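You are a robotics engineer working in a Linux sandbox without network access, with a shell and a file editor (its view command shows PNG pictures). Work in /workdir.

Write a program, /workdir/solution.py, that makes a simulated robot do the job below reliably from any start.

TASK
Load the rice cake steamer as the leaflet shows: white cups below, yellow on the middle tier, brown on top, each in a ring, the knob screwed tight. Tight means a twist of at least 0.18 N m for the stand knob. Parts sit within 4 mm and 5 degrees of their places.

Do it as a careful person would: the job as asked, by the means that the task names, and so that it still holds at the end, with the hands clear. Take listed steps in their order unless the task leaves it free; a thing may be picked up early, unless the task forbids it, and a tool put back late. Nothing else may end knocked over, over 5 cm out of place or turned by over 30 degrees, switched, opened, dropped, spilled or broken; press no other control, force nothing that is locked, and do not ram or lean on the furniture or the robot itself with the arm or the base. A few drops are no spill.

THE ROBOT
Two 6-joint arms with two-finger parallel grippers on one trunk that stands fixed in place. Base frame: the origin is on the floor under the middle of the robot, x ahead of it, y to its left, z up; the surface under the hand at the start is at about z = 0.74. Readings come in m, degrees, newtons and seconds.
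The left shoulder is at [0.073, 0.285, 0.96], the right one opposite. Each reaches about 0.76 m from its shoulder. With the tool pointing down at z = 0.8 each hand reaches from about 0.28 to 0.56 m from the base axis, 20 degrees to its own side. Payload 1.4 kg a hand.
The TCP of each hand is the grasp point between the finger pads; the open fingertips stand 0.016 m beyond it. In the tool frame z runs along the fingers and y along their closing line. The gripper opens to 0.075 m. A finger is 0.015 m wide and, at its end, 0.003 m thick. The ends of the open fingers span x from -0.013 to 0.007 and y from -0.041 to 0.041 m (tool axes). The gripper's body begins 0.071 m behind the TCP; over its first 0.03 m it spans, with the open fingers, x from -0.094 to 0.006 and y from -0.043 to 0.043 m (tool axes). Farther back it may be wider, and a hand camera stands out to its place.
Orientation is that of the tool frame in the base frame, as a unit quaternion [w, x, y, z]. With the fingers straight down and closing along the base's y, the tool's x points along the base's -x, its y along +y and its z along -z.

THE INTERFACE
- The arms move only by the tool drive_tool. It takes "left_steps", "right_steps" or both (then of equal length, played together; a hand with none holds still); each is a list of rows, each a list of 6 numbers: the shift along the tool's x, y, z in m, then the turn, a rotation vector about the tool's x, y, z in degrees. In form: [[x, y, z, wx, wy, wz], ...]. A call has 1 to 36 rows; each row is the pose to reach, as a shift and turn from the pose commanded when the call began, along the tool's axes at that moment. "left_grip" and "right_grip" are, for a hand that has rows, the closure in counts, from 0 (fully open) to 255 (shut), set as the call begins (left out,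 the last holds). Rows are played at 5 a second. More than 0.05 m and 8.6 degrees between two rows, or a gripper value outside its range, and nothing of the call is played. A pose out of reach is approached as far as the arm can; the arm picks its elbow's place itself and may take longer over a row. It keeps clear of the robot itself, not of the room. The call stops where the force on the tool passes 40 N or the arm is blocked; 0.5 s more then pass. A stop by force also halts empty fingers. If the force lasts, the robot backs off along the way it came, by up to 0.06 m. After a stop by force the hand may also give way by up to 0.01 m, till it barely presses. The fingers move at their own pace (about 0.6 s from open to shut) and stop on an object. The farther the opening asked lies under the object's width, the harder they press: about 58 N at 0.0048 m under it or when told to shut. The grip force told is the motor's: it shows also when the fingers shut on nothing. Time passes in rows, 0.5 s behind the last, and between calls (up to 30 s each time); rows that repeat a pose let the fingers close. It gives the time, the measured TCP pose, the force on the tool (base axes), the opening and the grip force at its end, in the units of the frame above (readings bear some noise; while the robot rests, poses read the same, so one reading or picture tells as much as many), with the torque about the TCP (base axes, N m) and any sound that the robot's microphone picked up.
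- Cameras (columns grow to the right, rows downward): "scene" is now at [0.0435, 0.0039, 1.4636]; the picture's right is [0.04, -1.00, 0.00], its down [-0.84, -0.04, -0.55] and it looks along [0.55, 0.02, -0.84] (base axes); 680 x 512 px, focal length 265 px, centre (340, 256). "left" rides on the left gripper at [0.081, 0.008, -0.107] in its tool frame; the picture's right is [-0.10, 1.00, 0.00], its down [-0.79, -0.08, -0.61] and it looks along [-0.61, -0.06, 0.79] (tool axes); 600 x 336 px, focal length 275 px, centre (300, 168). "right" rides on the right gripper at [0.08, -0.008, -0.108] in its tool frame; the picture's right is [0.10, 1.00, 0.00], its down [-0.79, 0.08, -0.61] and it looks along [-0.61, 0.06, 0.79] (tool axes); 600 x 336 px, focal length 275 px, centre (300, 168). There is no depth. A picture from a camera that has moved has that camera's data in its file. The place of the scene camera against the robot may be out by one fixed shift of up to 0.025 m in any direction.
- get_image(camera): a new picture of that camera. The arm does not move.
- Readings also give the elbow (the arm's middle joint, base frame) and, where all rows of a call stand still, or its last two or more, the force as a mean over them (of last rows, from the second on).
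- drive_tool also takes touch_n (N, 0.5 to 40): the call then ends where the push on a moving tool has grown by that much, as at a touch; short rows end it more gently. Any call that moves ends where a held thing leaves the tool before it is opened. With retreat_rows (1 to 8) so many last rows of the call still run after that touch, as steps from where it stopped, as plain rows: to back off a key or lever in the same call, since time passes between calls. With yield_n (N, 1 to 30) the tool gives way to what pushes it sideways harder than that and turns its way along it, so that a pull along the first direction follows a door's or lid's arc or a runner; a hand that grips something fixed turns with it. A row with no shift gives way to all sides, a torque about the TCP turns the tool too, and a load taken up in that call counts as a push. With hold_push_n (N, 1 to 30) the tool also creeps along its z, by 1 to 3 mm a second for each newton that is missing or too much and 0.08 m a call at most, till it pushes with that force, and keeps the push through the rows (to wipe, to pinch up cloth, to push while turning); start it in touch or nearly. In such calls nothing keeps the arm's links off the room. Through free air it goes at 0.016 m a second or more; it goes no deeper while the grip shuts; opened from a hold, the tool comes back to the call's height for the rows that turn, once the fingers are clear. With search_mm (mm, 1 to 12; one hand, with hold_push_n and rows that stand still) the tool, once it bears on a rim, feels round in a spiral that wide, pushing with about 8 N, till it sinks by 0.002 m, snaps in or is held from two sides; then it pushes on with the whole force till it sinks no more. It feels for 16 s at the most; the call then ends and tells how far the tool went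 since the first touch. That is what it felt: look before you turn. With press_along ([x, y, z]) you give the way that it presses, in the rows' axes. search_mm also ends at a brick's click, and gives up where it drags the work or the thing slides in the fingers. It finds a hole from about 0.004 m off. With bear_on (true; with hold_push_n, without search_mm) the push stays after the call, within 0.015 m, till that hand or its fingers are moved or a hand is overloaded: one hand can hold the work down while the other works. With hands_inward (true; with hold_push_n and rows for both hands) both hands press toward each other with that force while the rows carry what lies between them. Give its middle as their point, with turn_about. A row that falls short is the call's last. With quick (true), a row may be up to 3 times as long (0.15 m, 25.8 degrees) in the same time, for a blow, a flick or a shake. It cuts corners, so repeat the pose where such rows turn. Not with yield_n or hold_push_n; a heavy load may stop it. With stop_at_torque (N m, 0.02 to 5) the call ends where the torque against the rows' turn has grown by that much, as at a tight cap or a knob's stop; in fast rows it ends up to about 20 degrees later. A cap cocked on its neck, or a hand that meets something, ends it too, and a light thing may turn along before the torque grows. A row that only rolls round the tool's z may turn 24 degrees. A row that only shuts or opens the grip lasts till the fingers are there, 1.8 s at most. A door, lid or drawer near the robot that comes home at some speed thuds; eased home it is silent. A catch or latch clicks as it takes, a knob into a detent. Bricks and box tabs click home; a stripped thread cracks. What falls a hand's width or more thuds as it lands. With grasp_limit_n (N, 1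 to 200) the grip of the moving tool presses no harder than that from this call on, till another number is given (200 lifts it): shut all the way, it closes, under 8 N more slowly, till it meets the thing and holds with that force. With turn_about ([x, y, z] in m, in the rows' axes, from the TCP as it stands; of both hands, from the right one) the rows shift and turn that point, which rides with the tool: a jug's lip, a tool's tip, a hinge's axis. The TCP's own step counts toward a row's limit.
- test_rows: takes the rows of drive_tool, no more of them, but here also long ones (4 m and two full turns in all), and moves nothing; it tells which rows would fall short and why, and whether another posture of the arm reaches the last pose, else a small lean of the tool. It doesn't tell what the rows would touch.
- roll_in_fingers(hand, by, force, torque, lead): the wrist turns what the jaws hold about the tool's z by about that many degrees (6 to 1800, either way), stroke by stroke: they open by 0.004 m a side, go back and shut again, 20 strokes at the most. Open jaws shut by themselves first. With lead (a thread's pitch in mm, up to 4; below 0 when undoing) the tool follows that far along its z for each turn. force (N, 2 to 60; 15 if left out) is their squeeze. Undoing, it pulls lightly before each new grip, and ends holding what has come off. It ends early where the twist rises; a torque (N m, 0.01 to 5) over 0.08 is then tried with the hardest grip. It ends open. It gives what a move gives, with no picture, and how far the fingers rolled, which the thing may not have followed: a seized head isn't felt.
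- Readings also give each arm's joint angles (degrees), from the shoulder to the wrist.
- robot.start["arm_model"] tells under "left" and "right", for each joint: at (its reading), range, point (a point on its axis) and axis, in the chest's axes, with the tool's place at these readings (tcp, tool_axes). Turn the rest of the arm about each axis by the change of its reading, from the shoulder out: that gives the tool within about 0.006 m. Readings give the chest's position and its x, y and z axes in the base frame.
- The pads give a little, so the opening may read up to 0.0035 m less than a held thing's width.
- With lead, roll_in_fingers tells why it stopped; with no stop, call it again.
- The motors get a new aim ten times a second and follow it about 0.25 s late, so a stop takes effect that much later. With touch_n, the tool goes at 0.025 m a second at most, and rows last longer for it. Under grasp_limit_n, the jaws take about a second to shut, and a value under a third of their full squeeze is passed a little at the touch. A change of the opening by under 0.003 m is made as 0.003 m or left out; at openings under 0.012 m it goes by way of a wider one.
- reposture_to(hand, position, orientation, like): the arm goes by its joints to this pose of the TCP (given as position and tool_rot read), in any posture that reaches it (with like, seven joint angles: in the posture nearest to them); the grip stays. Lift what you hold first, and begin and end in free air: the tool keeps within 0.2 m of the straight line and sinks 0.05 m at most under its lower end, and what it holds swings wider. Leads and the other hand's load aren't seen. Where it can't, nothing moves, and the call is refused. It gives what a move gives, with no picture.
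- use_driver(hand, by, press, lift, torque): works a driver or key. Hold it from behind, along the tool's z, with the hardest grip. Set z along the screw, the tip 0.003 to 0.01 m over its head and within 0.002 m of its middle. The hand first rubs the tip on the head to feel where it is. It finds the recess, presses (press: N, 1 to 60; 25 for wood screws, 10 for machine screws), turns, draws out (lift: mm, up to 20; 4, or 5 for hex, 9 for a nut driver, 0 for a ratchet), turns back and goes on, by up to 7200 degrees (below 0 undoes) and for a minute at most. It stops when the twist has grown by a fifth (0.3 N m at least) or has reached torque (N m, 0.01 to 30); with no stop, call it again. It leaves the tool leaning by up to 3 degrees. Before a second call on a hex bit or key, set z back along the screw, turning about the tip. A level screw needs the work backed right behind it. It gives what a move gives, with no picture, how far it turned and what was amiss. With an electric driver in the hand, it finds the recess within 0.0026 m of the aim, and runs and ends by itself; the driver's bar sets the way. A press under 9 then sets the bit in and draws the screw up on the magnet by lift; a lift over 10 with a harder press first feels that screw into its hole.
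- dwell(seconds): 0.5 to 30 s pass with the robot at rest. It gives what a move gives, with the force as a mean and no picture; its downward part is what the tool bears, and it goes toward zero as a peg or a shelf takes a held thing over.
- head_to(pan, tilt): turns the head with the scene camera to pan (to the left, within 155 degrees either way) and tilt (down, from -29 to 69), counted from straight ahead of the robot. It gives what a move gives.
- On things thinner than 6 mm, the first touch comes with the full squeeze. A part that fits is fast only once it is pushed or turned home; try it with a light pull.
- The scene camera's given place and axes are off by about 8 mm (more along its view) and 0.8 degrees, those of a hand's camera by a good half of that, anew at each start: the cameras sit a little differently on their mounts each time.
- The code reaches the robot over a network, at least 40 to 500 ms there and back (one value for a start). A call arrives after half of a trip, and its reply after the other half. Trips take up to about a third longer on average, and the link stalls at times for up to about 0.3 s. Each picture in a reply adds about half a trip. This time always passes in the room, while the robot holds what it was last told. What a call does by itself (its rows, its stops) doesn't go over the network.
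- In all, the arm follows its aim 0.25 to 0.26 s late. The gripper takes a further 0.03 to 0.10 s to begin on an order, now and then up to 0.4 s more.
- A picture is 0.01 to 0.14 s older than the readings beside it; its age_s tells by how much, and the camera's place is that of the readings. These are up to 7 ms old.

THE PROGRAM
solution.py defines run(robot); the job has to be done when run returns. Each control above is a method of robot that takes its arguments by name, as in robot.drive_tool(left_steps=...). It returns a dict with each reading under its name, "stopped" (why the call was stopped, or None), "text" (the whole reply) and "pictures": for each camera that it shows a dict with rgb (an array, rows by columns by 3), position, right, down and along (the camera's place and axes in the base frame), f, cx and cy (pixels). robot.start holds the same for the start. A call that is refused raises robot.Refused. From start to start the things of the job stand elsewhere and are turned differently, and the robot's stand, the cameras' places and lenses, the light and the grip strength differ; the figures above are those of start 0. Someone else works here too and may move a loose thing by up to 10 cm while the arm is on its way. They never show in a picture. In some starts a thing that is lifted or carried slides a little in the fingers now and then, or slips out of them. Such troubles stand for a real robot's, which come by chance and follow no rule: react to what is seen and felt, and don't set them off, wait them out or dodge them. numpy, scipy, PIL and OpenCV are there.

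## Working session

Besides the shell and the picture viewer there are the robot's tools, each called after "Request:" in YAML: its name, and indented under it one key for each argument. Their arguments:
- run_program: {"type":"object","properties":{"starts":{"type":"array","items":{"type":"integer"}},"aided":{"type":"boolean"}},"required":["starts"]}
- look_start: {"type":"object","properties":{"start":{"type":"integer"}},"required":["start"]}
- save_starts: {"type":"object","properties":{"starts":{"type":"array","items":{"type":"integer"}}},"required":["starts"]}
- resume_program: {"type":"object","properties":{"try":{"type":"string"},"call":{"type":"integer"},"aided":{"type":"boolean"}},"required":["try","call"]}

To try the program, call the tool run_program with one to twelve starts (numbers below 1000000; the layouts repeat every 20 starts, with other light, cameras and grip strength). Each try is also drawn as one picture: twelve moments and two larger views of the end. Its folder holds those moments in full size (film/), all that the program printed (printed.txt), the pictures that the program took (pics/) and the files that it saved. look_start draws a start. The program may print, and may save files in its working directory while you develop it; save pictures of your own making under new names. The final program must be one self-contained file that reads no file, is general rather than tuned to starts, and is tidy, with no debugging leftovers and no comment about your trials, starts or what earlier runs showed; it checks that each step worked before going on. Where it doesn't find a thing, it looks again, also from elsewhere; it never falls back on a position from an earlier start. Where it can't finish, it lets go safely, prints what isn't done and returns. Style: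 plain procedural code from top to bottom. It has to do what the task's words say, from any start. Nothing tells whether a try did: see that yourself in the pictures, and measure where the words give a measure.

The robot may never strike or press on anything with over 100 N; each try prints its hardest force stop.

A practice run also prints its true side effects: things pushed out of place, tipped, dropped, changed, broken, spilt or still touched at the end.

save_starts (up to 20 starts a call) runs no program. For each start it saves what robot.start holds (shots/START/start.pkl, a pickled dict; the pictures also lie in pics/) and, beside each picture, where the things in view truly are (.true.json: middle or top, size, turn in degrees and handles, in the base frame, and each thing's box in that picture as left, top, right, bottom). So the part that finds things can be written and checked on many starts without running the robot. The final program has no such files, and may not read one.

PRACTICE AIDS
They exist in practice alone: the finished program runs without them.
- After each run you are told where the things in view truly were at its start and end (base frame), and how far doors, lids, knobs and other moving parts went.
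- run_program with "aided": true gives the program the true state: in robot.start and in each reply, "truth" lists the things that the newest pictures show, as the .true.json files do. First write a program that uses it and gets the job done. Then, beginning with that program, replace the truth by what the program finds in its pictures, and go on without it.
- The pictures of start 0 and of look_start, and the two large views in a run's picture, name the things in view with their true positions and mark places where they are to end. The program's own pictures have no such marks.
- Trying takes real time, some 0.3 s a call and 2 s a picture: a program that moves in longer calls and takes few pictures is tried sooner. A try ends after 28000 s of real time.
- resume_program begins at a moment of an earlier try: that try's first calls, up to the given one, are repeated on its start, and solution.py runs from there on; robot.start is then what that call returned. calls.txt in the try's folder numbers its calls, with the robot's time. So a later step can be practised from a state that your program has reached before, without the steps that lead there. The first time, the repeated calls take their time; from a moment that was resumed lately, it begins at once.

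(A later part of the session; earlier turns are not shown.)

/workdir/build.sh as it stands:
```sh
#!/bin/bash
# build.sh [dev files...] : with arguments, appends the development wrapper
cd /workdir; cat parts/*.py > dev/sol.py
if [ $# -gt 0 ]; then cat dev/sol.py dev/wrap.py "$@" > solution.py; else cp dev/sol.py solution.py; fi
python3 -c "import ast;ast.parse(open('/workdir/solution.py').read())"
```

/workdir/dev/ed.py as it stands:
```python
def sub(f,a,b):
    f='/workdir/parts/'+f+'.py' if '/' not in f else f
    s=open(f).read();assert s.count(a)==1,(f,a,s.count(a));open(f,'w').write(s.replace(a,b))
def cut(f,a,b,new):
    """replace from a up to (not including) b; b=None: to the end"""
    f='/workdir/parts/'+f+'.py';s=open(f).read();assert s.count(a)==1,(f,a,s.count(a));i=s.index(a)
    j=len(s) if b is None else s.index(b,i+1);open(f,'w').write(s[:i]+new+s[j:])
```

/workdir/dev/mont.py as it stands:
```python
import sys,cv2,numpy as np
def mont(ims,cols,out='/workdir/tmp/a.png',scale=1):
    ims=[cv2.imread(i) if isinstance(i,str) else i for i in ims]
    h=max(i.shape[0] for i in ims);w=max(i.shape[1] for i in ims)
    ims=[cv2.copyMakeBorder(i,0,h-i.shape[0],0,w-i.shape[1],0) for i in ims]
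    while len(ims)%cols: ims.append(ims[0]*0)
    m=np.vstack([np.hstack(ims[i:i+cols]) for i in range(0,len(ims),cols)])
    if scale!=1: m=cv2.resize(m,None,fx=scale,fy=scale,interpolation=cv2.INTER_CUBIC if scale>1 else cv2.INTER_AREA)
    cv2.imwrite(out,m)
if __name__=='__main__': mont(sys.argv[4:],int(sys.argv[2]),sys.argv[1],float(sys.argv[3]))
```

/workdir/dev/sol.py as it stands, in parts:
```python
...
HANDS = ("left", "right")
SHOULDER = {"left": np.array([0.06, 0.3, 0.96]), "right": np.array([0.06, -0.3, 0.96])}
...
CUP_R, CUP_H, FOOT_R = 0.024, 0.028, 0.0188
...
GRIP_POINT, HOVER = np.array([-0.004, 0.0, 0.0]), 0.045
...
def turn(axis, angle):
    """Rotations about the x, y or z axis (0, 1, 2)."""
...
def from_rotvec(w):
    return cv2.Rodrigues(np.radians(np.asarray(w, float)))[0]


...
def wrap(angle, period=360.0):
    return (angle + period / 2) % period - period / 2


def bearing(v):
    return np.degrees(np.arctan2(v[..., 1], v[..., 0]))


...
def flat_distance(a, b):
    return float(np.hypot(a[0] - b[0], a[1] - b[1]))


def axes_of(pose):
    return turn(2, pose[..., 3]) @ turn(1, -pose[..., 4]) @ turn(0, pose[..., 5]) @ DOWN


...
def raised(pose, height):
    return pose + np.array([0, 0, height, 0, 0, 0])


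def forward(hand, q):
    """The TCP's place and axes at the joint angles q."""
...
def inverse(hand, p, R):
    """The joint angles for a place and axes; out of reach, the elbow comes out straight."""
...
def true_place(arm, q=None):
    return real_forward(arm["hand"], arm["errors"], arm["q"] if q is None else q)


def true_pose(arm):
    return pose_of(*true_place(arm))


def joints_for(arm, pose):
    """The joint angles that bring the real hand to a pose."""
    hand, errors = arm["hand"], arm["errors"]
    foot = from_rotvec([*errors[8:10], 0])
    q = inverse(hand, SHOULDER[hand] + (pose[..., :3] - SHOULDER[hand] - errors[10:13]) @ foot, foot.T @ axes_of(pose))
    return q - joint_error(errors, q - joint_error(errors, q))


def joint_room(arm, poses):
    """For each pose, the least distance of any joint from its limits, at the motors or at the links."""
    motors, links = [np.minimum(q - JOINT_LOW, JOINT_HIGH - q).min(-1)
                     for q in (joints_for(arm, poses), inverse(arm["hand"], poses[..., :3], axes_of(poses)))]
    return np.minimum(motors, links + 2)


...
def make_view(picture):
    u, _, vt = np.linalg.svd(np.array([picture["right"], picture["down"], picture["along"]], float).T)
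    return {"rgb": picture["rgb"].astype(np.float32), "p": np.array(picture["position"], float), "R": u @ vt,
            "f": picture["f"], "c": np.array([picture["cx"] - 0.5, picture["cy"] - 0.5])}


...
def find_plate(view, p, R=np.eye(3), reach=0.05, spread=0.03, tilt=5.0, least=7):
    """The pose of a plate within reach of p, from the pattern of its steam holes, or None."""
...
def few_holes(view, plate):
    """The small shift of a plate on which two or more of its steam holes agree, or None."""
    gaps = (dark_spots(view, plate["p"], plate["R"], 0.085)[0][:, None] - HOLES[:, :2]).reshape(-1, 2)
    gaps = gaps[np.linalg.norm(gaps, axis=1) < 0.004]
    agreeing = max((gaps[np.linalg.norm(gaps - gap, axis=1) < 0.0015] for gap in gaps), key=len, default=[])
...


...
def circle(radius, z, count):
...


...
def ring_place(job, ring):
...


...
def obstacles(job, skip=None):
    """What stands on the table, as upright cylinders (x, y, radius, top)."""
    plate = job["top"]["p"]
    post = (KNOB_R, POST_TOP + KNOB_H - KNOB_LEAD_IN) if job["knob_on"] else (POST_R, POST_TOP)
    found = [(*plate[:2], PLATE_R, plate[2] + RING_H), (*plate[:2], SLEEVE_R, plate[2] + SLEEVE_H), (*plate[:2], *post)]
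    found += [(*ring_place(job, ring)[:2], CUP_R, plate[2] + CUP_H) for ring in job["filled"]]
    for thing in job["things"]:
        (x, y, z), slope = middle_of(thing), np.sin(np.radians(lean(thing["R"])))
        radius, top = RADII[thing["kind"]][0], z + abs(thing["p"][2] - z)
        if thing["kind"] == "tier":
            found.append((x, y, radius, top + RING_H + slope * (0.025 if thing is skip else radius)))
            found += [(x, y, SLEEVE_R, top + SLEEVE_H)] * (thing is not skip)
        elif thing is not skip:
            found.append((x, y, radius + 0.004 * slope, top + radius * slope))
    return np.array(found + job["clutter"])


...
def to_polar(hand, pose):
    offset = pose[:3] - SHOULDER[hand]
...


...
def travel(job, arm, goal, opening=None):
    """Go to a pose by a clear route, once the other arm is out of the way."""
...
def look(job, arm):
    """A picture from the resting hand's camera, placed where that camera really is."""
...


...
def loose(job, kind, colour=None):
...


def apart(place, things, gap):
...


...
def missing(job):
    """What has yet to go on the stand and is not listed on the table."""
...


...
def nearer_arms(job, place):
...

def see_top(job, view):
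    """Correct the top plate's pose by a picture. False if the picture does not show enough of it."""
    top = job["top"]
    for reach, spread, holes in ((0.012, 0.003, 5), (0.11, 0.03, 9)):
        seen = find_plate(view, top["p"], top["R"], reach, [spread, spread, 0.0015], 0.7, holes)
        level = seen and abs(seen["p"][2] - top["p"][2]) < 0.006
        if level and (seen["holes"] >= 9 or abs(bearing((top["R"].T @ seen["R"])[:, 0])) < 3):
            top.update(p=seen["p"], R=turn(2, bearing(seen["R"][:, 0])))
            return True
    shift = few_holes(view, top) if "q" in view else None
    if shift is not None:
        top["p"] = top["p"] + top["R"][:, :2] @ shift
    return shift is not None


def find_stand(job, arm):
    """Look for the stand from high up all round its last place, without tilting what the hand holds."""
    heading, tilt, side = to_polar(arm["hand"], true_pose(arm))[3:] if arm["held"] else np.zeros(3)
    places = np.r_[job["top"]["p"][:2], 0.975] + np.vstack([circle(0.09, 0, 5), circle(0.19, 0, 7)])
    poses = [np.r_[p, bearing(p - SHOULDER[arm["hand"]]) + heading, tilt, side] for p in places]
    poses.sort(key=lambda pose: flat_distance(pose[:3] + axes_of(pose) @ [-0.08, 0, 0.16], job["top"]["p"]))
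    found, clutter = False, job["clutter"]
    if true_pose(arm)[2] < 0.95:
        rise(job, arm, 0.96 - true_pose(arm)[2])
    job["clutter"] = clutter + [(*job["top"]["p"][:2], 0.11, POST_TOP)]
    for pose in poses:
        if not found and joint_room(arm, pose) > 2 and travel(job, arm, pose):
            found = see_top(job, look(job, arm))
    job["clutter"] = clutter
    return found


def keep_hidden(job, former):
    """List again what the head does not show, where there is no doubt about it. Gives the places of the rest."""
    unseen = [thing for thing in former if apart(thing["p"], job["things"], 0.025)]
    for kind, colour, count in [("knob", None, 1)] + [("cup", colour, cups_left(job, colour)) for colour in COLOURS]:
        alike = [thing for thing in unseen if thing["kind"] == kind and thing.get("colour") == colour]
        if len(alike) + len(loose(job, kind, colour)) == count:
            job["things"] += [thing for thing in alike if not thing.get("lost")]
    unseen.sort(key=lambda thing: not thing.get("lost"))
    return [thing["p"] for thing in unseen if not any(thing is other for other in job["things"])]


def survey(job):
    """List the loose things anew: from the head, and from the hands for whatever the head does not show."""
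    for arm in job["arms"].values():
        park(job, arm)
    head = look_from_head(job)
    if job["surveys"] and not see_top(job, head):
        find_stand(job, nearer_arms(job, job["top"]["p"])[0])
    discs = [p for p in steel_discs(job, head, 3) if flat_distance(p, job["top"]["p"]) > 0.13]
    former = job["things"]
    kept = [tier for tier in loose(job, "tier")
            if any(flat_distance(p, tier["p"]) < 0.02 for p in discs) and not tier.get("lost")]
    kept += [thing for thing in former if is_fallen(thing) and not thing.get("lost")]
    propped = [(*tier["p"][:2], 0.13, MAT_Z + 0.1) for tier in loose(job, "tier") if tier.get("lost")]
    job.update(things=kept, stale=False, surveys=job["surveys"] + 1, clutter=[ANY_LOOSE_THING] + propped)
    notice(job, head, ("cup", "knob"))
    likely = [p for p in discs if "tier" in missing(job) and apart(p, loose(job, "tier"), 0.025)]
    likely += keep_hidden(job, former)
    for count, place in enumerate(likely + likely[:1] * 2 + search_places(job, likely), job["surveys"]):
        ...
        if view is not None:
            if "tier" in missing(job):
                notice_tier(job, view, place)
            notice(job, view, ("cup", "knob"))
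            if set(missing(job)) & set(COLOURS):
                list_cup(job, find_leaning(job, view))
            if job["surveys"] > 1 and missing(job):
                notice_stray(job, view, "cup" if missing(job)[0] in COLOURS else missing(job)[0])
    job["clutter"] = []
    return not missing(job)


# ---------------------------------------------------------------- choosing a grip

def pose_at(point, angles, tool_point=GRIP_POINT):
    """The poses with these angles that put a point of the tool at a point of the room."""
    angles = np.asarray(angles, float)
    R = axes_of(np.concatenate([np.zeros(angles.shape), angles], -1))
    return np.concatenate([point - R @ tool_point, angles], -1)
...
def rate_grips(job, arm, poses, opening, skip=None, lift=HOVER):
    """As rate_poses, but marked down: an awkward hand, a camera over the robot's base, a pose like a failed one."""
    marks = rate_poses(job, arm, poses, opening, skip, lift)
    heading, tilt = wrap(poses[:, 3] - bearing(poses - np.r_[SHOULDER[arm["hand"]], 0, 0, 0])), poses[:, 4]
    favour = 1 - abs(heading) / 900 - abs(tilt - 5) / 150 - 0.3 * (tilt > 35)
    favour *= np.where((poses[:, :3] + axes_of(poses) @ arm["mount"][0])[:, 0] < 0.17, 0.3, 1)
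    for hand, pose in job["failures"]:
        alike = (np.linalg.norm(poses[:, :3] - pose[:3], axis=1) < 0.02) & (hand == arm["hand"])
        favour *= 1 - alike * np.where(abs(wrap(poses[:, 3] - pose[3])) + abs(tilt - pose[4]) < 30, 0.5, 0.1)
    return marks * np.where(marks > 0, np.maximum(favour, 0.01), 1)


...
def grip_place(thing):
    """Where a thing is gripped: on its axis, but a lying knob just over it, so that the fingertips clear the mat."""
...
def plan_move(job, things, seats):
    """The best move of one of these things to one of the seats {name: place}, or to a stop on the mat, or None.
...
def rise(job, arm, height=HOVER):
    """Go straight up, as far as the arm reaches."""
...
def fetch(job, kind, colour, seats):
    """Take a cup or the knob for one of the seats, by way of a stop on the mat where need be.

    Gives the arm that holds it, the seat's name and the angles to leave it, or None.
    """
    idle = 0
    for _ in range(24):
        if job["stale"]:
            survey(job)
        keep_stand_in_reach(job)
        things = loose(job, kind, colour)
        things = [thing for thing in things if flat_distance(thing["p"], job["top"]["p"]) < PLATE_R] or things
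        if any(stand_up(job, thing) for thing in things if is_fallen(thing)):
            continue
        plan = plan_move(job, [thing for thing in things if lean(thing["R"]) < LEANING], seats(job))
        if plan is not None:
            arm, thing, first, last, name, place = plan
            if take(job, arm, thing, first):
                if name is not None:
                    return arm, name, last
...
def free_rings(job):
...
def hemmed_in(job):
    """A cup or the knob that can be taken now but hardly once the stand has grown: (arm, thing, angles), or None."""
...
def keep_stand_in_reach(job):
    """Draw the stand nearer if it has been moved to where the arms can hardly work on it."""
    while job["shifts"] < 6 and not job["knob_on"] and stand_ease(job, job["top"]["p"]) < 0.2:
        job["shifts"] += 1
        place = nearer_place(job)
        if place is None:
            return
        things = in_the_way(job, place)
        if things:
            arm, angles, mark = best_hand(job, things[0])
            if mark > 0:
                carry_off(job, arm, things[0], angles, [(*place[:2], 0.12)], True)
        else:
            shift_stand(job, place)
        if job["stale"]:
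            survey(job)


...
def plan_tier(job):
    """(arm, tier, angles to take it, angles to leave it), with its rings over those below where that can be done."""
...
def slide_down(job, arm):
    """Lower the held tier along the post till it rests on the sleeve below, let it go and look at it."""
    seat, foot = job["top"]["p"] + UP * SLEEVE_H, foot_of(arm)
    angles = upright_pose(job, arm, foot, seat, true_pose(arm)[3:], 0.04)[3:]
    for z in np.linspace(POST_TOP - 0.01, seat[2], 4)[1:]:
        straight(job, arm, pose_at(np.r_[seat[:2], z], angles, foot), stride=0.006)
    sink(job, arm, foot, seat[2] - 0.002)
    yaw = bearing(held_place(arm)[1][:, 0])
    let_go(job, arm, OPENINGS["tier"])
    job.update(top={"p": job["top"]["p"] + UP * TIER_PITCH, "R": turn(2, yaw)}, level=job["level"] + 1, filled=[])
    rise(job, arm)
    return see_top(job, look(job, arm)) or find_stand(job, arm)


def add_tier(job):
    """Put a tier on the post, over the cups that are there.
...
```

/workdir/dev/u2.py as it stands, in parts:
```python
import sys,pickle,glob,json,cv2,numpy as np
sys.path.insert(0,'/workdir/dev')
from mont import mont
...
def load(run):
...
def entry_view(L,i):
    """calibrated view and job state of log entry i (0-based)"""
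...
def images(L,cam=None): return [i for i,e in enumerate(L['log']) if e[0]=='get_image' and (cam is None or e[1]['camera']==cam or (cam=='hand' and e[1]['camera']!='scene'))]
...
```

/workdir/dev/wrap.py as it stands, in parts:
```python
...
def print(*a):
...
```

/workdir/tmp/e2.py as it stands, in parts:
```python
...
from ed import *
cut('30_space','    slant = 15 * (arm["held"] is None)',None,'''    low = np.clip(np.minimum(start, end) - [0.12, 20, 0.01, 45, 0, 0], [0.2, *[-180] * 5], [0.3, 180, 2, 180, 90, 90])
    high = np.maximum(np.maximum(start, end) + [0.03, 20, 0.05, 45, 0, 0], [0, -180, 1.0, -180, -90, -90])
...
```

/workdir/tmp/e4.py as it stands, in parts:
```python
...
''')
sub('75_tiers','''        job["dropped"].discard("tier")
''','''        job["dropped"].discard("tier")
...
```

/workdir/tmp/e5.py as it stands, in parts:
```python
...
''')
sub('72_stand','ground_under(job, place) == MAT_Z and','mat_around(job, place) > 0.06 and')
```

```bash
cd /workdir; cat > tmp/e.py <<'E'
import sys; sys.path.insert(0,'/workdir/dev')
from ed import *
sub('30_space','''    found += [(*ring_place(job, ring)[:2], CUP_R, plate[2] + CUP_H) for ring in job["filled"]]
''','''    found += [(*ring_place(job, ring)[:2], CUP_R, plate[2] + CUP_H) for ring in job["filled"]]
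    if job["top"].get("lost"):
        found.append((*plate[:2], 0.2, post[1]))
''')
cut('55_find','def see_top(job, view):','def keep_hidden','''def see_top(job, view):
    """Correct the top plate's pose by a picture. False if the picture does not show enough of it."""
    top = job["top"]
    searches = [(top["p"], 0.012, 0.003, 5), (top["p"], 0.11, 0.03, 9)]
    if top.get("lost"):
        places = top["p"] + np.vstack([circle(0.06, 0, 3), circle(0.13, 0, 8), circle(0.23, 0, 14)])
        searches += [(place, 0.075, 0.03, 9) for place in places if apart(place, loose(job, "tier"), 0.09)]
    for place, reach, spread, holes in searches:
        seen = find_plate(view, place, top["R"], reach, [spread, spread, 0.0015], 0.7, holes)
        level = seen and abs(seen["p"][2] - top["p"][2]) < 0.006
        if level and (seen["holes"] >= 9 or abs(bearing((top["R"].T @ seen["R"])[:, 0])) < 3):
            top.update(p=seen["p"], R=turn(2, bearing(seen["R"][:, 0])), lost=False)
            return True
    shift = few_holes(view, top) if "q" in view and not top.get("lost") else None
    if shift is not None:
        top["p"] = top["p"] + top["R"][:, :2] @ shift
    return shift is not None


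def find_stand(job, arm):
    """Look for the stand from high up all round its last place, without tilting what the hand holds.

    Till it is found, it counts as standing anywhere near that place.
    """
    heading, tilt, side = to_polar(arm["hand"], true_pose(arm))[3:] if arm["held"] else np.zeros(3)
    places = np.r_[job["top"]["p"][:2], 0.975] + np.vstack([circle(0.09, 0, 5), circle(0.19, 0, 7)])
    poses = [np.r_[p, bearing(p - SHOULDER[arm["hand"]]) + heading, tilt, side] for p in places]
    poses.sort(key=lambda pose: flat_distance(pose[:3] + axes_of(pose) @ [-0.08, 0, 0.16], job["top"]["p"]))
    if true_pose(arm)[2] < 0.95:
        rise(job, arm, 0.96 - true_pose(arm)[2])
    job["top"]["lost"] = True
    for pose in poses:
        if joint_room(arm, pose) > 2 and travel(job, arm, pose) and see_top(job, look(job, arm)):
            return True
    job["stale"] = True
    return False


''')
sub('55_find','''    if job["surveys"] and not see_top(job, head):
        find_stand(job, nearer_arms(job, job["top"]["p"])[0])
''','''    if job["surveys"] and not see_top(job, head):
        job["top"]["lost"] = True
        if not see_top(job, head) and not any(find_stand(job, arm) for arm in nearer_arms(job, job["top"]["p"])):
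            return
''')
sub('55_find','''    job["clutter"] = []
    return not missing(job)
''','''    job["clutter"] = []


def take_stock(job):
    """Survey the table if things may have moved. False if the stand is nowhere to be seen."""
    for _ in range(2):
        if job["stale"]:
            survey(job)
    return not job["top"].get("lost")
''')
sub('70_cups','''        if job["stale"]:
            survey(job)
        keep_stand_in_reach(job)
        things =''','''        if not take_stock(job) or not keep_stand_in_reach(job):
            break
        things =''')
sub('70_cups','''        if job["stale"]:
            survey(job)
        move = hemmed_in(job)
''','''        move = hemmed_in(job) if take_stock(job) else None
''')
sub('72_stand','''    """Draw the stand nearer if it has been moved to where the arms can hardly work on it."""''','''    """Draw the stand nearer if it has been moved to where the arms can hardly work on it. False if it gets lost."""''')
sub('72_stand','''        if place is None:
            return
''','''        if place is None:
            break
''')
sub('72_stand','''        if job["stale"]:
            survey(job)
''','''        if not take_stock(job):
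            return False
    return True
''')
sub('75_tiers','''        if job["stale"]:
            survey(job)
''','''        if not take_stock(job):
            break
''')
sub('75_tiers','''        keep_stand_in_reach(job)
        plan = plan_tier(job)
''','''        plan = plan_tier(job) if keep_stand_in_reach(job) else None
''')
sub('75_tiers','''or find_stand(job, arm)


def add''','''or find_stand(job, arm) or take_stock(job)


def add''')
sub('60_plan','''    """As rate_poses, but marked down: an awkward hand, a camera over the robot's base, a pose like a failed one."""''','''    """As rate_poses, but marked down: an awkward hand, a camera close to the robot, a pose like a failed one."""''')
sub('60_plan','''    favour *= np.where((poses[:, :3] + axes_of(poses) @ arm["mount"][0])[:, 0] < 0.17, 0.3, 1)
''','''    p, R = forward(arm["hand"], joints_for(arm, poses))
    camera = p + R @ arm["told_mount"][0]
    favour *= np.where(camera[:, 0] < 0.17, 0.3, 1)
    favour *= np.interp(np.hypot(*(camera - SHOULDER[arm["hand"]]).T[:2]), [0.092, 0.098], [0.05, 1])
''')
sub('60_plan','''        favour *= 1 - alike * np.where(abs(wrap(poses[:, 3] - pose[3])) + abs(tilt - pose[4]) < 30, 0.5, 0.1)
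    return marks * np.where(marks > 0, np.maximum(favour, 0.01), 1)
''','''        angle = abs(wrap(poses[:, 3] - pose[3])) + abs(tilt - pose[4])
        favour *= 1 - alike * np.interp(angle, [0, 8, 29, 31], [0.65, 0.5, 0.45, 0.1])
    return marks * np.where(marks > 0, favour, 1)
''')
E
python3 tmp/e.py; ./build.sh; python3 tmp/chk.py; grep -n "survey(" parts/*.py; sed -i 's/_spy(.survey.,lambda a,k,r:.%s n=%d missing %s.%(r,/_spy("survey",lambda a,k,r:"%s n=%d missing %s"%(not a[0]["top"].get("lost"),/' dev/spy*.py; grep -n survey dev/spy*.py
cat > dev/t115.py <<'E'
from u2 import *
import time
L=load('053_start209')
i=max(j for j in images(L,'hand') if j<116)
v,job=entry_view(L,i);job['filled']=[1,2,3]
t=min(loose(job,'cup'),key=lambda t:flat_distance(t['p'],np.array([.195,-.241])))
for h in HANDS: job['arms'][h]['held']=None
for k in range(5):
    r=plan_move(job,[t],free_rings(job));pose=pose_at(grip_place(t),r[2]);arm=r[0]
    p,R=forward('right',joints_for(arm,raised(pose,HOVER)));cam=p+R@arm['told_mount'][0]
    print(r[2].round(1),r[3].round(),r[5],'cam dist %.3f'%flat_distance(cam,SHOULDER['right']));job['failures'].append(('right',pose))
L=load('053_start205');v0,job=entry_view(L,images(L,'hand')[11]);print(job['top']['p'],len(job['things']))
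for f in sorted(glob.glob('/workdir/runs/052_start205/pics/*.json'))[13:36]:
    J=json.load(open(f));pic=dict(J,rgb=cv2.imread(f[:-4]+'png')[...,::-1].copy())
    if f.endswith('057_right.json'): print(J)
    v=make_view(pic);cam=f[:-5].split('_')[-1]
    if cam=='scene': v=dict(v,p=v['p']+job['head_error'][:3],R=from_rotvec(job['head_error'][3:])@v['R'])
    else:
        arm=job['arms'][cam];R=v['R']@arm['told_mount'][1].T;p=v['p']-R@arm['told_mount'][0];q=inverse(cam,p,R);p,R=true_place(arm,q)
        v=dict(v,p=p+R@arm['mount'][0],R=R@arm['mount'][1],q=q)
    j=dict(job,top=dict(job['top'],lost=True));t0=time.time();ok=see_top(j,v)
    print(f[-14:-5],ok,j['top']['p'].round(3) if ok else '','%.1fs'%(time.time()-t0))
E
cd dev; python3 t115.py
```

```text
unused run
reset_aim unused local None
lines 2403 max 120
parts/55_find.py:315:def survey(job):
parts/55_find.py:351:            survey(job)
dev/spy2.py:2:_spy("survey",lambda a,k,r:"%s n=%d missing %s"%(not a[0]["top"].get("lost"),len(a[0]['things']),missing(a[0])))
[  2.2 -15.   -0. ] [-18. -15.  -0.] [ 0.312 -0.072  0.75 ] cam dist 0.097
[  2.2 -20.   -0. ] [-18. -20.  -0.] [ 0.312 -0.072  0.75 ] cam dist 0.107
[  2.2 -30.   -0. ] [-18. -30.  -0.] [ 0.312 -0.072  0.75 ] cam dist 0.128
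[  2.2 -15.   -0. ] [-18. -15.  -0.] [ 0.312 -0.072  0.75 ] cam dist 0.097
[ -5.3 -15.   -0. ] [-18. -15.  -0.] [ 0.312 -0.072  0.75 ] cam dist 0.100
[0.4505 0.1499 0.7709] 15
049_right True [0.448 0.152 0.773] 0.0s
052_scene True [0.45  0.15  0.771] 0.1s
053_scene True [0.45  0.15  0.771] 0.1s
{'position': [0.4169, -0.1308, 0.9036], 'right': [-0.5081, 0.8599, -0.0497], 'down': [0.3308, 0.2481, 0.9106], 'along': [0.7953, 0.4461, -0.4104], 'f': 274.7, 'cx': 300.0, 'cy': 168.0, 'age_s': 0.111}
057_right True [0.45  0.152 0.772] 0.1s
/064_left False  1.1s
/069_left False  1.0s
/079_left True [0.379 0.239 0.77 ] 0.2s
/084_left True [0.378 0.242 0.771] 0.3s
/088_left True [0.493 0.333 0.769] 1.3s
/091_left True [0.379 0.245 0.771] 0.2s
/095_left True [0.379 0.244 0.771] 0.2s
/098_left True [0.379 0.242 0.771] 0.2s
/102_left False  0.9s
/107_left False  0.9s
/112_left False  1.3s
/115_left True [0.378 0.243 0.771] 0.3s
/119_left False  1.3s
/122_left False  1.1s
/126_left False  1.0s
/129_left False  1.4s
/141_left False  1.2s
/145_left False  0.9s
/156_left False  1.0s
```

```bash
cd /workdir && cat parts/55_find.py && cat dev/t115.py
```

```text
# ---------------------------------------------------------------- finding the loose things

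def on_table(job):
    """The part of the grid where loose things can be."""
    grid = np.dstack(np.meshgrid(GRID_X, GRID_Y, indexing="ij"))
    return (job["mat"] > -0.25) & (grid[..., 0] < job["back"] - 0.02) & (from_front(job, grid) > -0.035)


def batter_colour(view, cup):
    """The colour inside a cup, or None where it is no batter's. In doubt it is the one that the cup is listed with."""
    inside = cup["p"] + np.vstack([circle(r, 0, 12) for r in (0.004, 0.009, 0.014)]) @ cup["R"].T
    rgb = sample(view["rgb"], project(view, inside)[None])[0] + 6
    tints = np.log(rgb[:, :2] / rgb[:, 1:]) * [2, 1]
    gaps = np.linalg.norm(TINTS * [2, 1] - np.median(tints, 0), axis=2).min(0)
    gaps -= [0.15 * (colour == cup.get("colour")) for colour in COLOURS]
    uneven = np.percentile(np.linalg.norm(tints - np.median(tints, 0), axis=1), 70)
    too_dark = gaps.argmin() == 0 and np.median(rgb) < 0.9 * np.median(view["rgb"])
    return None if gaps.min() + 2 * uneven > 0.7 or too_dark else COLOURS[gaps.argmin()]


def darkness(view, knobs):
    """How much darker the picture is at each of these places than all round it."""
    def brightness(radius):
        return sample(view["rgb"].max(2) + 5, project(view, knobs[:, None] + circle(radius, -0.012, 10)))

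    inside, around = np.percentile(brightness(0.006), 40, axis=1), np.percentile(brightness(0.034), 35, axis=1)
    return 1 - inside / np.maximum(around, 1)


def resting_poses(job, height):
    """Every pose in which a thing can stand: on the mat, on the table, or leaning over the mat's edge."""
    X, Y = np.meshgrid(GRID_X, GRID_Y, indexing="ij")
    mat, outward = job["mat"], -np.dstack(np.gradient(job["mat"], GRID))
    centres, axes = [], []
    for where, z, slope in ((mat > -0.01, MAT_Z, 0), (mat < -0.01, TABLE_Z, 0), (abs(mat + 0.02) < 0.025, 0.745, 0.38)):
        where &= on_table(job)
        centres.append(np.c_[X[where], Y[where], np.full(where.sum(), z + height)])
        axes.append(np.c_[slope * outward[where], np.ones(where.sum())])
    axes = np.vstack(axes)
    return np.vstack(centres), axes / np.linalg.norm(axes, axis=1)[:, None]


def in_sight(job, view, points):
    """Which of the points lie in the picture, and neither on a plate nor behind the loaded stand."""
    pixels, seen = project(view, points), in_picture(view, points, 8)
    for tier in job["things"]:
        if tier["kind"] == "tier":
            seen &= np.hypot(*(points - tier["p"]).T[:2]) > PLATE_R + 0.005
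    for z in np.linspace(MAT_Z + 0.025, job["top"]["p"][2] + (CUP_H if job["filled"] else 0.008), 4):
        seen &= np.hypot(*(onto_plane(view, pixels, z) - job["top"]["p"]).T[:2]) > PLATE_R
    return seen


def table_poses(job, view, kind):
    """The resting poses of a cup or the knob that a picture could show. The head cannot tell if the knob leans."""
    centres, axes = resting_poses(job, HEIGHTS[kind])
    seen = in_sight(job, view, centres) & ((axes[:, 2] > 0.99) | (kind == "cup" or "q" in view))
    return centres[seen], axes[seen]


def stand_poses(job):
    """Poses in which a cup may come to rest on the top plate, clear of the filled rings: upright or leaning."""
    g = np.arange(-0.09, 0.09, 0.003)
    places = job["top"]["p"] + np.array([(x, y, CUP_H) for x in g for y in g if 0.025 < np.hypot(x, y) < 0.09])
    for ring in job["filled"]:
        places = places[np.hypot(*(places - ring_place(job, ring)).T[:2]) > 0.03]
    axes = np.vstack([UP, circle(0.3, 0.954, 8), circle(0.6, 0.8, 10)])
    centres = np.vstack([places + UP * (0.001 + 0.017 * np.hypot(*axis[:2])) for axis in axes])
    return centres, np.repeat(axes, len(places), 0)


def find_loose(view, kind, centres, axes):
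    """The cups or knobs that a picture seems to show in or near any of these poses, the likeliest first."""
    from_hand = "q" in view
    seen = facing(view, centres, axes) > SIDE_ON
    seen &= np.linalg.norm(view["p"] - centres, axis=1) < (0.4 if from_hand else 1.5)
    centres, axes, found = centres[seen], axes[seen], []
    marks = np.full(len(centres) + 1, -1.0)
    for i in range(0, len(centres), 8000):
        part = slice(i, min(i + 8000, len(centres)))
        marks[part] = outline_marks(view, kind, centres[part], axes[part], from_hand, 24)
        if kind == "knob":
            marks[part] *= np.clip(darkness(view, centres[part]) / 0.4, 0, 1)
    for _ in range(22 if kind == "cup" else 4):
        best = marks.argmax()
        if marks[best] < 0.15:
            break
        marks[:-1][np.hypot(*(centres - centres[best]).T[:2]) < 0.04] = -1
        thing = fit_outline(view, kind, centres[best], axes_along(axes[best]), 0.003, 3 if axes[best, 2] > 0.99 else 8)
        thing["colour"] = batter_colour(view, thing) if kind == "cup" else None
        if (thing["colour"] or kind == "knob") and shows_batter(view, thing["p"], thing["R"]):
            found.append(thing)
    return sorted(found, key=lambda thing: -thing["mark"])


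def beyond_fingers(view, points):
    """Which points are close to a hand's camera, in the part of its picture that the hand does not cover."""
    inside = in_picture(view, points, 20) & (project(view, points)[:, 1] < view["c"][1] - 15)
    return inside & (np.linalg.norm(view["p"] - points, axis=1) < 0.33)


def find_leaning(job, view):
    """An unlisted cup that a close picture shows leaning away from the camera, its batter out of sight, or None."""
    centres, axes = table_poses(job, view, "cup")
    fit = beyond_fingers(view, centres) & (facing(view, centres, axes) < 2 * SIDE_ON) & (axes[:, 2] < 0.99)
    for cup in loose(job, "cup"):
        fit &= np.hypot(*(centres - cup["p"]).T[:2]) > 0.04
    if not fit.any():
        return None
    best = np.flatnonzero(fit)[whole_parts(view, centres[fit], axes[fit], True, 12)[0].mean(2).min(0).argmax()]
    cup = fit_outline(view, "cup", centres[best], axes_along(axes[best]), 0.003, 8, whole=True)
    return cup if cup["mark"] > FAIR and part_marks(view, cup).min() > 0.2 else None


def known_cups(job):
    """Where cups stand that cannot be fallen ones mistaken: those in the rings, and those that show a strong colour."""
    coloured = [cup for colour in COLOURS[1:] for cup in loose(job, "cup", colour)]
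    standing = [cup["p"] for cup in coloured if not cup.get("lost") and not is_fallen(cup)]
    return standing + [ring_place(job, ring) for ring in job["filled"]]


def find_fallen_cup(job, view):
    """The clearest cup on its side or upside down in a close picture, on the table or the top plate, or None."""
    X, Y = np.meshgrid(GRID_X[::2], GRID_Y[::2], indexing="ij")
    mat, plate = job["mat"][::2, ::2], job["top"]["p"]
    ground = np.where(mat > 0, MAT_Z, TABLE_Z)
    ground[np.hypot(X - plate[0], Y - plate[1]) < PLATE_R] = plate[2] + 0.002
    places = np.dstack([X, Y, ground + CUP_H / 2])[on_table(job)[::2, ::2]]
    places = places[beyond_fingers(view, places)]
    for known in known_cups(job):
        places = places[np.hypot(*(places - known).T[:2]) > 0.034]
    places = places[in_sight(job, view, places + 0.007 * UP) | (places[:, 2] > MAT_Z + 0.025)]
    if len(places) == 0:
        return None
    small = {"rgb": cv2.pyrDown(view["rgb"]), "f": view["f"] / 2, "c": view["c"] / 2, "p": view["p"], "R": view["R"]}
    found = []
    for axes, lift, tries in ((circle(0.983, 0.182, 16), 0.007, 8), (circle(0.01, -1, 1), 0, 4)):
        rims = places + lift * UP + CUP_H / 2 * axes[:, None]
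        marks = np.array([whole_marks(small, "cup", centres, axis, True, 12) for centres, axis in zip(rims, axes)])
        for _ in range(tries):
            way, best = np.unravel_index(marks.argmax(), marks.shape)
            marks[:, np.hypot(*(places - places[best]).T[:2]) < 0.025] = -1
            cup = fit_outline(view, "cup", rims[way, best], axes_along(axes[way]), 0.003, 8 if lift else 4)
            rim, foot, *sides = part_marks(view, cup)
            whole = cup["mark"] > FAIR and min(rim, foot, max(sides) - 0.1) > 0.25
            alone = all(flat_distance(middle_of(cup), known) > 0.03 for known in known_cups(job))
            if whole and alone and cup["R"][:, 2] @ axes[way] > 0.95:
                upright = onto_plane(view, project(view, middle_of(cup)), places[best, 2]) + CUP_H / 2 * UP
                if cup["mark"] > fit_outline(view, "cup", upright, np.eye(3), [0.008, 0.008, 0.004], 2)["mark"] - 0.03:
                    found.append(cup)
    return max(found, key=lambda cup: cup["mark"], default=None)


def find_fallen_knob(job, view):
    """The knob, if a close picture shows it much more clearly on its side or upside down than upright, or None."""
    found = []
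    for seen in find_loose(view, "knob", *table_poses(job, view, "knob"))[:2]:
        middle = onto_plane(view, project(view, middle_of(seen)), ground_under(job, seen["p"]) + KNOB_H / 2 + 0.001)
        upright, *fallen = [fit_outline(view, "knob", middle + KNOB_H / 2 * axis, axes_along(axis),
                                        [0.004, 0.004, 0.001], 9, whole=True)
                            for axis in np.vstack([UP, circle(0.01, -1, 1), circle(0.99, 0.14, 8)])]
        found += [knob for knob in fallen if is_fallen(knob) and knob["mark"] > max(FAIR, upright["mark"] + 0.07)]
    return max(found, key=lambda knob: knob["mark"], default=None)


def loose(job, kind, colour=None):
    return [thing for thing in job["things"] if thing["kind"] == kind and colour in (None, thing.get("colour"))]


def apart(place, things, gap):
    return all(flat_distance(place, thing["p"]) > gap for thing in things)


def is_fallen(thing):
    return lean(thing["R"]) > FALLEN


def forget(job, thing):
    job["things"] = [other for other in job["things"] if other is not thing]


def cups_left(job, colour):
    """How many cups of a colour have yet to go on the stand."""
    level = COLOURS.index(colour)
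    return 0 if level < job["level"] else 4 - len(job["filled"]) * (level == job["level"])


def missing(job):
    """What has yet to go on the stand and is not listed on the table."""
    cups = [colour for colour in COLOURS if len(loose(job, "cup", colour)) < cups_left(job, colour)]
    knob = ["knob"] * (not loose(job, "knob") and not job["knob_on"])
    return cups + knob + ["tier"] * (len(loose(job, "tier")) < 2 - job["level"])


def notice(job, view, kinds=("cup",)):
    """Bring the list of loose things up to date with a picture. True if it shows one that was not listed there."""
    fresh = False
    for kind in kinds:
        for seen in find_loose(view, kind, *table_poses(job, view, kind)):
            near = [thing for thing in job["things"]
                    if thing["kind"] != "tier" and flat_distance(thing["p"], seen["p"]) < 0.035]
            if seen["mark"] > SURE and not near and not (kind == "knob" and loose(job, "knob")):
                job["things"].append(seen)
                fresh = True
            elif seen["mark"] > 0.6 and near and np.linalg.norm(seen["p"] - view["p"]) < 0.3:
                if near[0].get("colour") == seen["colour"] and not is_fallen(near[0]):
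                    near[0].update(p=seen["p"], R=seen["R"], lost=False)
    return fresh


def list_cup(job, cup):
    """List a cup, if one was found, as the next of those missing, in place of any listed there."""
    if cup is not None:
        for other in loose(job, "cup"):
            if flat_distance(middle_of(other), middle_of(cup)) < 0.03:
                forget(job, other)
        job["things"] += [dict(cup, colour=colour) for colour in missing(job)[:1] if colour in COLOURS]


def notice_stray(job, view, kind):
    """List a cup or the knob that a close picture shows fallen over, or a cup out of its ring on the stand."""
    if kind == "cup":
        strays = [cup for cup in find_loose(view, "cup", *stand_poses(job))
                  if cup["mark"] > SURE and cup["colour"] == COLOURS[job["level"]]
                  and all(flat_distance(cup["p"], ring_place(job, ring)) > 0.025 for ring in job["filled"])]
        list_cup(job, strays[0] if strays else find_fallen_cup(job, view))
    elif kind == "knob":
        knob = find_fallen_knob(job, view)
        if knob is not None:
            job["things"] = [thing for thing in job["things"] if thing["kind"] != "knob"] + [knob]


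def notice_tier(job, view, place):
    """List the tiers that a close picture shows near a place, flat or leaning on something, if not listed yet."""
    guesses = [(0.04, 0, UP, 5), (0.11, 0, UP, 5)] + [(0.08, 0.035, axis, 12) for axis in circle(0.4, 0.917, 4)]
    for reach, height, axis, tilt in guesses:
        p = np.r_[place[:2], MAT_Z + height]
        seen = find_plate(view, p, axes_along(axis), reach, [0.05, 0.05, 0.01], tilt, least=9)
        low = seen and seen["p"][2] < p[2] + 0.015 + height / 2
        if low and apart(seen["p"], [job["top"]], PLATE_R) and apart(seen["p"], loose(job, "tier"), 0.03):
            job["things"].append({"kind": "tier", "p": seen["p"], "R": seen["R"]})


def nearer_arms(job, place):
    return sorted(job["arms"].values(), key=lambda arm: flat_distance(SHOULDER[arm["hand"]], place))


def look_at(job, target, distance=0.22, heading=None, tilt=None):
    """A close picture of a place from the nearer empty hand that can see it, or None."""
    for arm in nearer_arms(job, target):
        pose = viewpoint(job, arm, target, distance, heading, tilt) if arm["held"] is None else None
        if pose is not None and travel(job, arm, pose, FULL_OPENING):
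            return look(job, arm)
    return None


def search_places(job, first):
    """Places all over the mat and along its edges: first those near a given place, or else beyond the other cups."""
    X, Y = np.meshgrid(GRID_X[30::65], GRID_Y[30::80], indexing="ij")
    near = (job["mat"][30::65, 30::80] > -0.09) & (X < job["back"][30::80])
    others = [thing["p"] for thing in job["things"] if thing["kind"] != "tier"] or [job["top"]["p"]]
    start = first[0] if first else np.mean(others, 0) + [0.2, 0, 0]
    return sorted(np.c_[X[near], Y[near], np.full(near.sum(), MAT_Z + 0.02)], key=lambda p: flat_distance(p, start))


def see_top(job, view):
    """Correct the top plate's pose by a picture. False if the picture does not show enough of it."""
    top = job["top"]
    searches = [(top["p"], 0.012, 0.003, 5), (top["p"], 0.11, 0.03, 9)]
    if top.get("lost"):
        places = top["p"] + np.vstack([circle(0.06, 0, 3), circle(0.13, 0, 8), circle(0.23, 0, 14)])
        searches += [(place, 0.075, 0.03, 9) for place in places if apart(place, loose(job, "tier"), 0.09)]
    for place, reach, spread, holes in searches:
        seen = find_plate(view, place, top["R"], reach, [spread, spread, 0.0015], 0.7, holes)
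        level = seen and abs(seen["p"][2] - top["p"][2]) < 0.006
        if level and (seen["holes"] >= 9 or abs(bearing((top["R"].T @ seen["R"])[:, 0])) < 3):
            top.update(p=seen["p"], R=turn(2, bearing(seen["R"][:, 0])), lost=False)
            return True
    shift = few_holes(view, top) if "q" in view and not top.get("lost") else None
    if shift is not None:
        top["p"] = top["p"] + top["R"][:, :2] @ shift
    return shift is not None


def find_stand(job, arm):
    """Look for the stand from high up all round its last place, without tilting what the hand holds.

    Till it is found, it counts as standing anywhere near that place.
    """
    heading, tilt, side = to_polar(arm["hand"], true_pose(arm))[3:] if arm["held"] else np.zeros(3)
    places = np.r_[job["top"]["p"][:2], 0.975] + np.vstack([circle(0.09, 0, 5), circle(0.19, 0, 7)])
    poses = [np.r_[p, bearing(p - SHOULDER[arm["hand"]]) + heading, tilt, side] for p in places]
    poses.sort(key=lambda pose: flat_distance(pose[:3] + axes_of(pose) @ [-0.08, 0, 0.16], job["top"]["p"]))
    if true_pose(arm)[2] < 0.95:
        rise(job, arm, 0.96 - true_pose(arm)[2])
    job["top"]["lost"] = True
    for pose in poses:
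        if joint_room(arm, pose) > 2 and travel(job, arm, pose) and see_top(job, look(job, arm)):
            return True
    job["stale"] = True
    return False


def keep_hidden(job, former):
    """List again what the head does not show, where there is no doubt about it. Gives the places of the rest."""
    unseen = [thing for thing in former if apart(thing["p"], job["things"], 0.025)]
    for kind, colour, count in [("knob", None, 1)] + [("cup", colour, cups_left(job, colour)) for colour in COLOURS]:
        alike = [thing for thing in unseen if thing["kind"] == kind and thing.get("colour") == colour]
        if len(alike) + len(loose(job, kind, colour)) == count:
            job["things"] += [thing for thing in alike if not thing.get("lost")]
    unseen.sort(key=lambda thing: not thing.get("lost"))
    return [thing["p"] for thing in unseen if not any(thing is other for other in job["things"])]


def survey(job):
    """List the loose things anew: from the head, and from the hands for whatever the head does not show."""
    for arm in job["arms"].values():
        park(job, arm)
    head = look_from_head(job)
    if job["surveys"] and not see_top(job, head):
        job["top"]["lost"] = True
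        if not see_top(job, head) and not any(find_stand(job, arm) for arm in nearer_arms(job, job["top"]["p"])):
            return
    discs = [p for p in steel_discs(job, head, 3) if flat_distance(p, job["top"]["p"]) > 0.13]
    former = job["things"]
    kept = [tier for tier in loose(job, "tier")
            if any(flat_distance(p, tier["p"]) < 0.02 for p in discs) and not tier.get("lost")]
    kept += [thing for thing in former if is_fallen(thing) and not thing.get("lost")]
    propped = [(*tier["p"][:2], 0.13, MAT_Z + 0.1) for tier in loose(job, "tier") if tier.get("lost")]
    job.update(things=kept, stale=False, surveys=job["surveys"] + 1, clutter=[ANY_LOOSE_THING] + propped)
    notice(job, head, ("cup", "knob"))
    likely = [p for p in discs if "tier" in missing(job) and apart(p, loose(job, "tier"), 0.025)]
    likely += keep_hidden(job, former)
    for count, place in enumerate(likely + likely[:1] * 2 + search_places(job, likely), job["surveys"]):
        view = look_at(job, place, heading=(-60, 0, 60)[count % 3], tilt=-10) if missing(job) else None
        if view is not None:
            if "tier" in missing(job):
                notice_tier(job, view, place)
            notice(job, view, ("cup", "knob"))
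            if set(missing(job)) & set(COLOURS):
                list_cup(job, find_leaning(job, view))
            if job["surveys"] > 1 and missing(job):
                notice_stray(job, view, "cup" if missing(job)[0] in COLOURS else missing(job)[0])
    job["clutter"] = []


def take_stock(job):
    """Survey the table if things may have moved. False if the stand is nowhere to be seen."""
    for _ in range(2):
        if job["stale"]:
            survey(job)
    return not job["top"].get("lost")


from u2 import *
import time
L=load('053_start209')
i=max(j for j in images(L,'hand') if j<116)
v,job=entry_view(L,i);job['filled']=[1,2,3]
t=min(loose(job,'cup'),key=lambda t:flat_distance(t['p'],np.array([.195,-.241])))
for h in HANDS: job['arms'][h]['held']=None
for k in range(5):
    r=plan_move(job,[t],free_rings(job));pose=pose_at(grip_place(t),r[2]);arm=r[0]
    p,R=forward('right',joints_for(arm,raised(pose,HOVER)));cam=p+R@arm['told_mount'][0]
    print(r[2].round(1),r[3].round(),r[5],'cam dist %.3f'%flat_distance(cam,SHOULDER['right']));job['failures'].append(('right',pose))
L=load('053_start205');v0,job=entry_view(L,images(L,'hand')[11]);print(job['top']['p'],len(job['things']))
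for f in sorted(glob.glob('/workdir/runs/052_start205/pics/*.json'))[13:36]:
    J=json.load(open(f));pic=dict(J,rgb=cv2.imread(f[:-4]+'png')[...,::-1].copy())
    if f.endswith('057_right.json'): print(J)
    v=make_view(pic);cam=f[:-5].split('_')[-1]
    if cam=='scene': v=dict(v,p=v['p']+job['head_error'][:3],R=from_rotvec(job['head_error'][3:])@v['R'])
    else:
        arm=job['arms'][cam];R=v['R']@arm['told_mount'][1].T;p=v['p']-R@arm['told_mount'][0];q=inverse(cam,p,R);p,R=true_place(arm,q)
        v=dict(v,p=p+R@arm['mount'][0],R=R@arm['mount'][1],q=q)
    j=dict(job,top=dict(job['top'],lost=True));t0=time.time();ok=see_top(j,v)
    print(f[-14:-5],ok,j['top']['p'].round(3) if ok else '','%.1fs'%(time.time()-t0))
```

```bash
cd /workdir && grep -n "PLATE_R\b" parts/00_head.py && python3 - <<'E'
import sys
sys.path.insert(0,'/workdir/dev')
from ed import *
sub('55_find','''    top = job["top"]
    searches = [(top["p"], 0.012, 0.003, 5), (top["p"], 0.11, 0.03, 9)]
''','''    top, tiers = job["top"], [tier for tier in loose(job, "tier") if not tier.get("lost")]
    searches = [(top["p"], 0.012, 0.003, 5), (top["p"], 0.11, 0.03, 9)]
''')
sub('55_find','''for place in places if apart(place, loose(job, "tier"), 0.09)]''','''for place in places if apart(place, tiers, 0.09)]''')
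sub('55_find','''        level = seen and abs(seen["p"][2] - top["p"][2]) < 0.006
        if level and (seen["holes"] >= 9 or''','''        likely = seen and abs(seen["p"][2] - top["p"][2]) < 0.006 and (reach < 0.02 or apart(seen["p"], tiers, 0.06))
        if likely and (seen["holes"] >= 9 or''')
E
./build.sh; python3 tmp/chk.py; cd dev; time python3 t115.py
```

```text
39:PLATE_R, PLATE_THICK, STAND_PLATE_H, TIER_PITCH = 0.0825, 0.003, 0.021, 0.042
56:RADII = {"cup": (CUP_R, FOOT_R), "knob": (KNOB_R, HUB_R), "tier": (PLATE_R, PLATE_R)}
unused run
reset_aim unused local None
lines 2403 max 120
[  2.2 -15.   -0. ] [-18. -15.  -0.] [ 0.312 -0.072  0.75 ] cam dist 0.097
[  2.2 -20.   -0. ] [-18. -20.  -0.] [ 0.312 -0.072  0.75 ] cam dist 0.107
[  2.2 -30.   -0. ] [-18. -30.  -0.] [ 0.312 -0.072  0.75 ] cam dist 0.128
[  2.2 -15.   -0. ] [-18. -15.  -0.] [ 0.312 -0.072  0.75 ] cam dist 0.097
[ -5.3 -15.   -0. ] [-18. -15.  -0.] [ 0.312 -0.072  0.75 ] cam dist 0.100
[0.4505 0.1499 0.7709] 15
049_right True [0.448 0.152 0.773] 0.0s
052_scene True [0.45  0.15  0.771] 0.0s
053_scene True [0.45  0.15  0.771] 0.0s
{'position': [0.4169, -0.1308, 0.9036], 'right': [-0.5081, 0.8599, -0.0497], 'down': [0.3308, 0.2481, 0.9106], 'along': [0.7953, 0.4461, -0.4104], 'f': 274.7, 'cx': 300.0, 'cy': 168.0, 'age_s': 0.111}
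057_right True [0.45  0.152 0.772] 0.0s
/064_left False  0.9s
/069_left False  0.9s
/079_left True [0.379 0.239 0.77 ] 0.2s
/084_left True [0.378 0.242 0.771] 0.2s
/088_left False  1.2s
/091_left True [0.379 0.245 0.771] 0.2s
/095_left True [0.379 0.244 0.771] 0.2s
/098_left True [0.379 0.242 0.771] 0.2s
/102_left False  0.9s
/107_left False  0.9s
/112_left False  1.2s
/115_left True [0.378 0.243 0.771] 0.2s
/119_left False  0.9s
/122_left False  1.0s
/126_left False  0.9s
/129_left False  1.1s
/141_left False  0.8s
/145_left False  0.8s
/156_left False  1.0s
real	0m37.006s
user	0m33.484s
sys	0m2.384s
```

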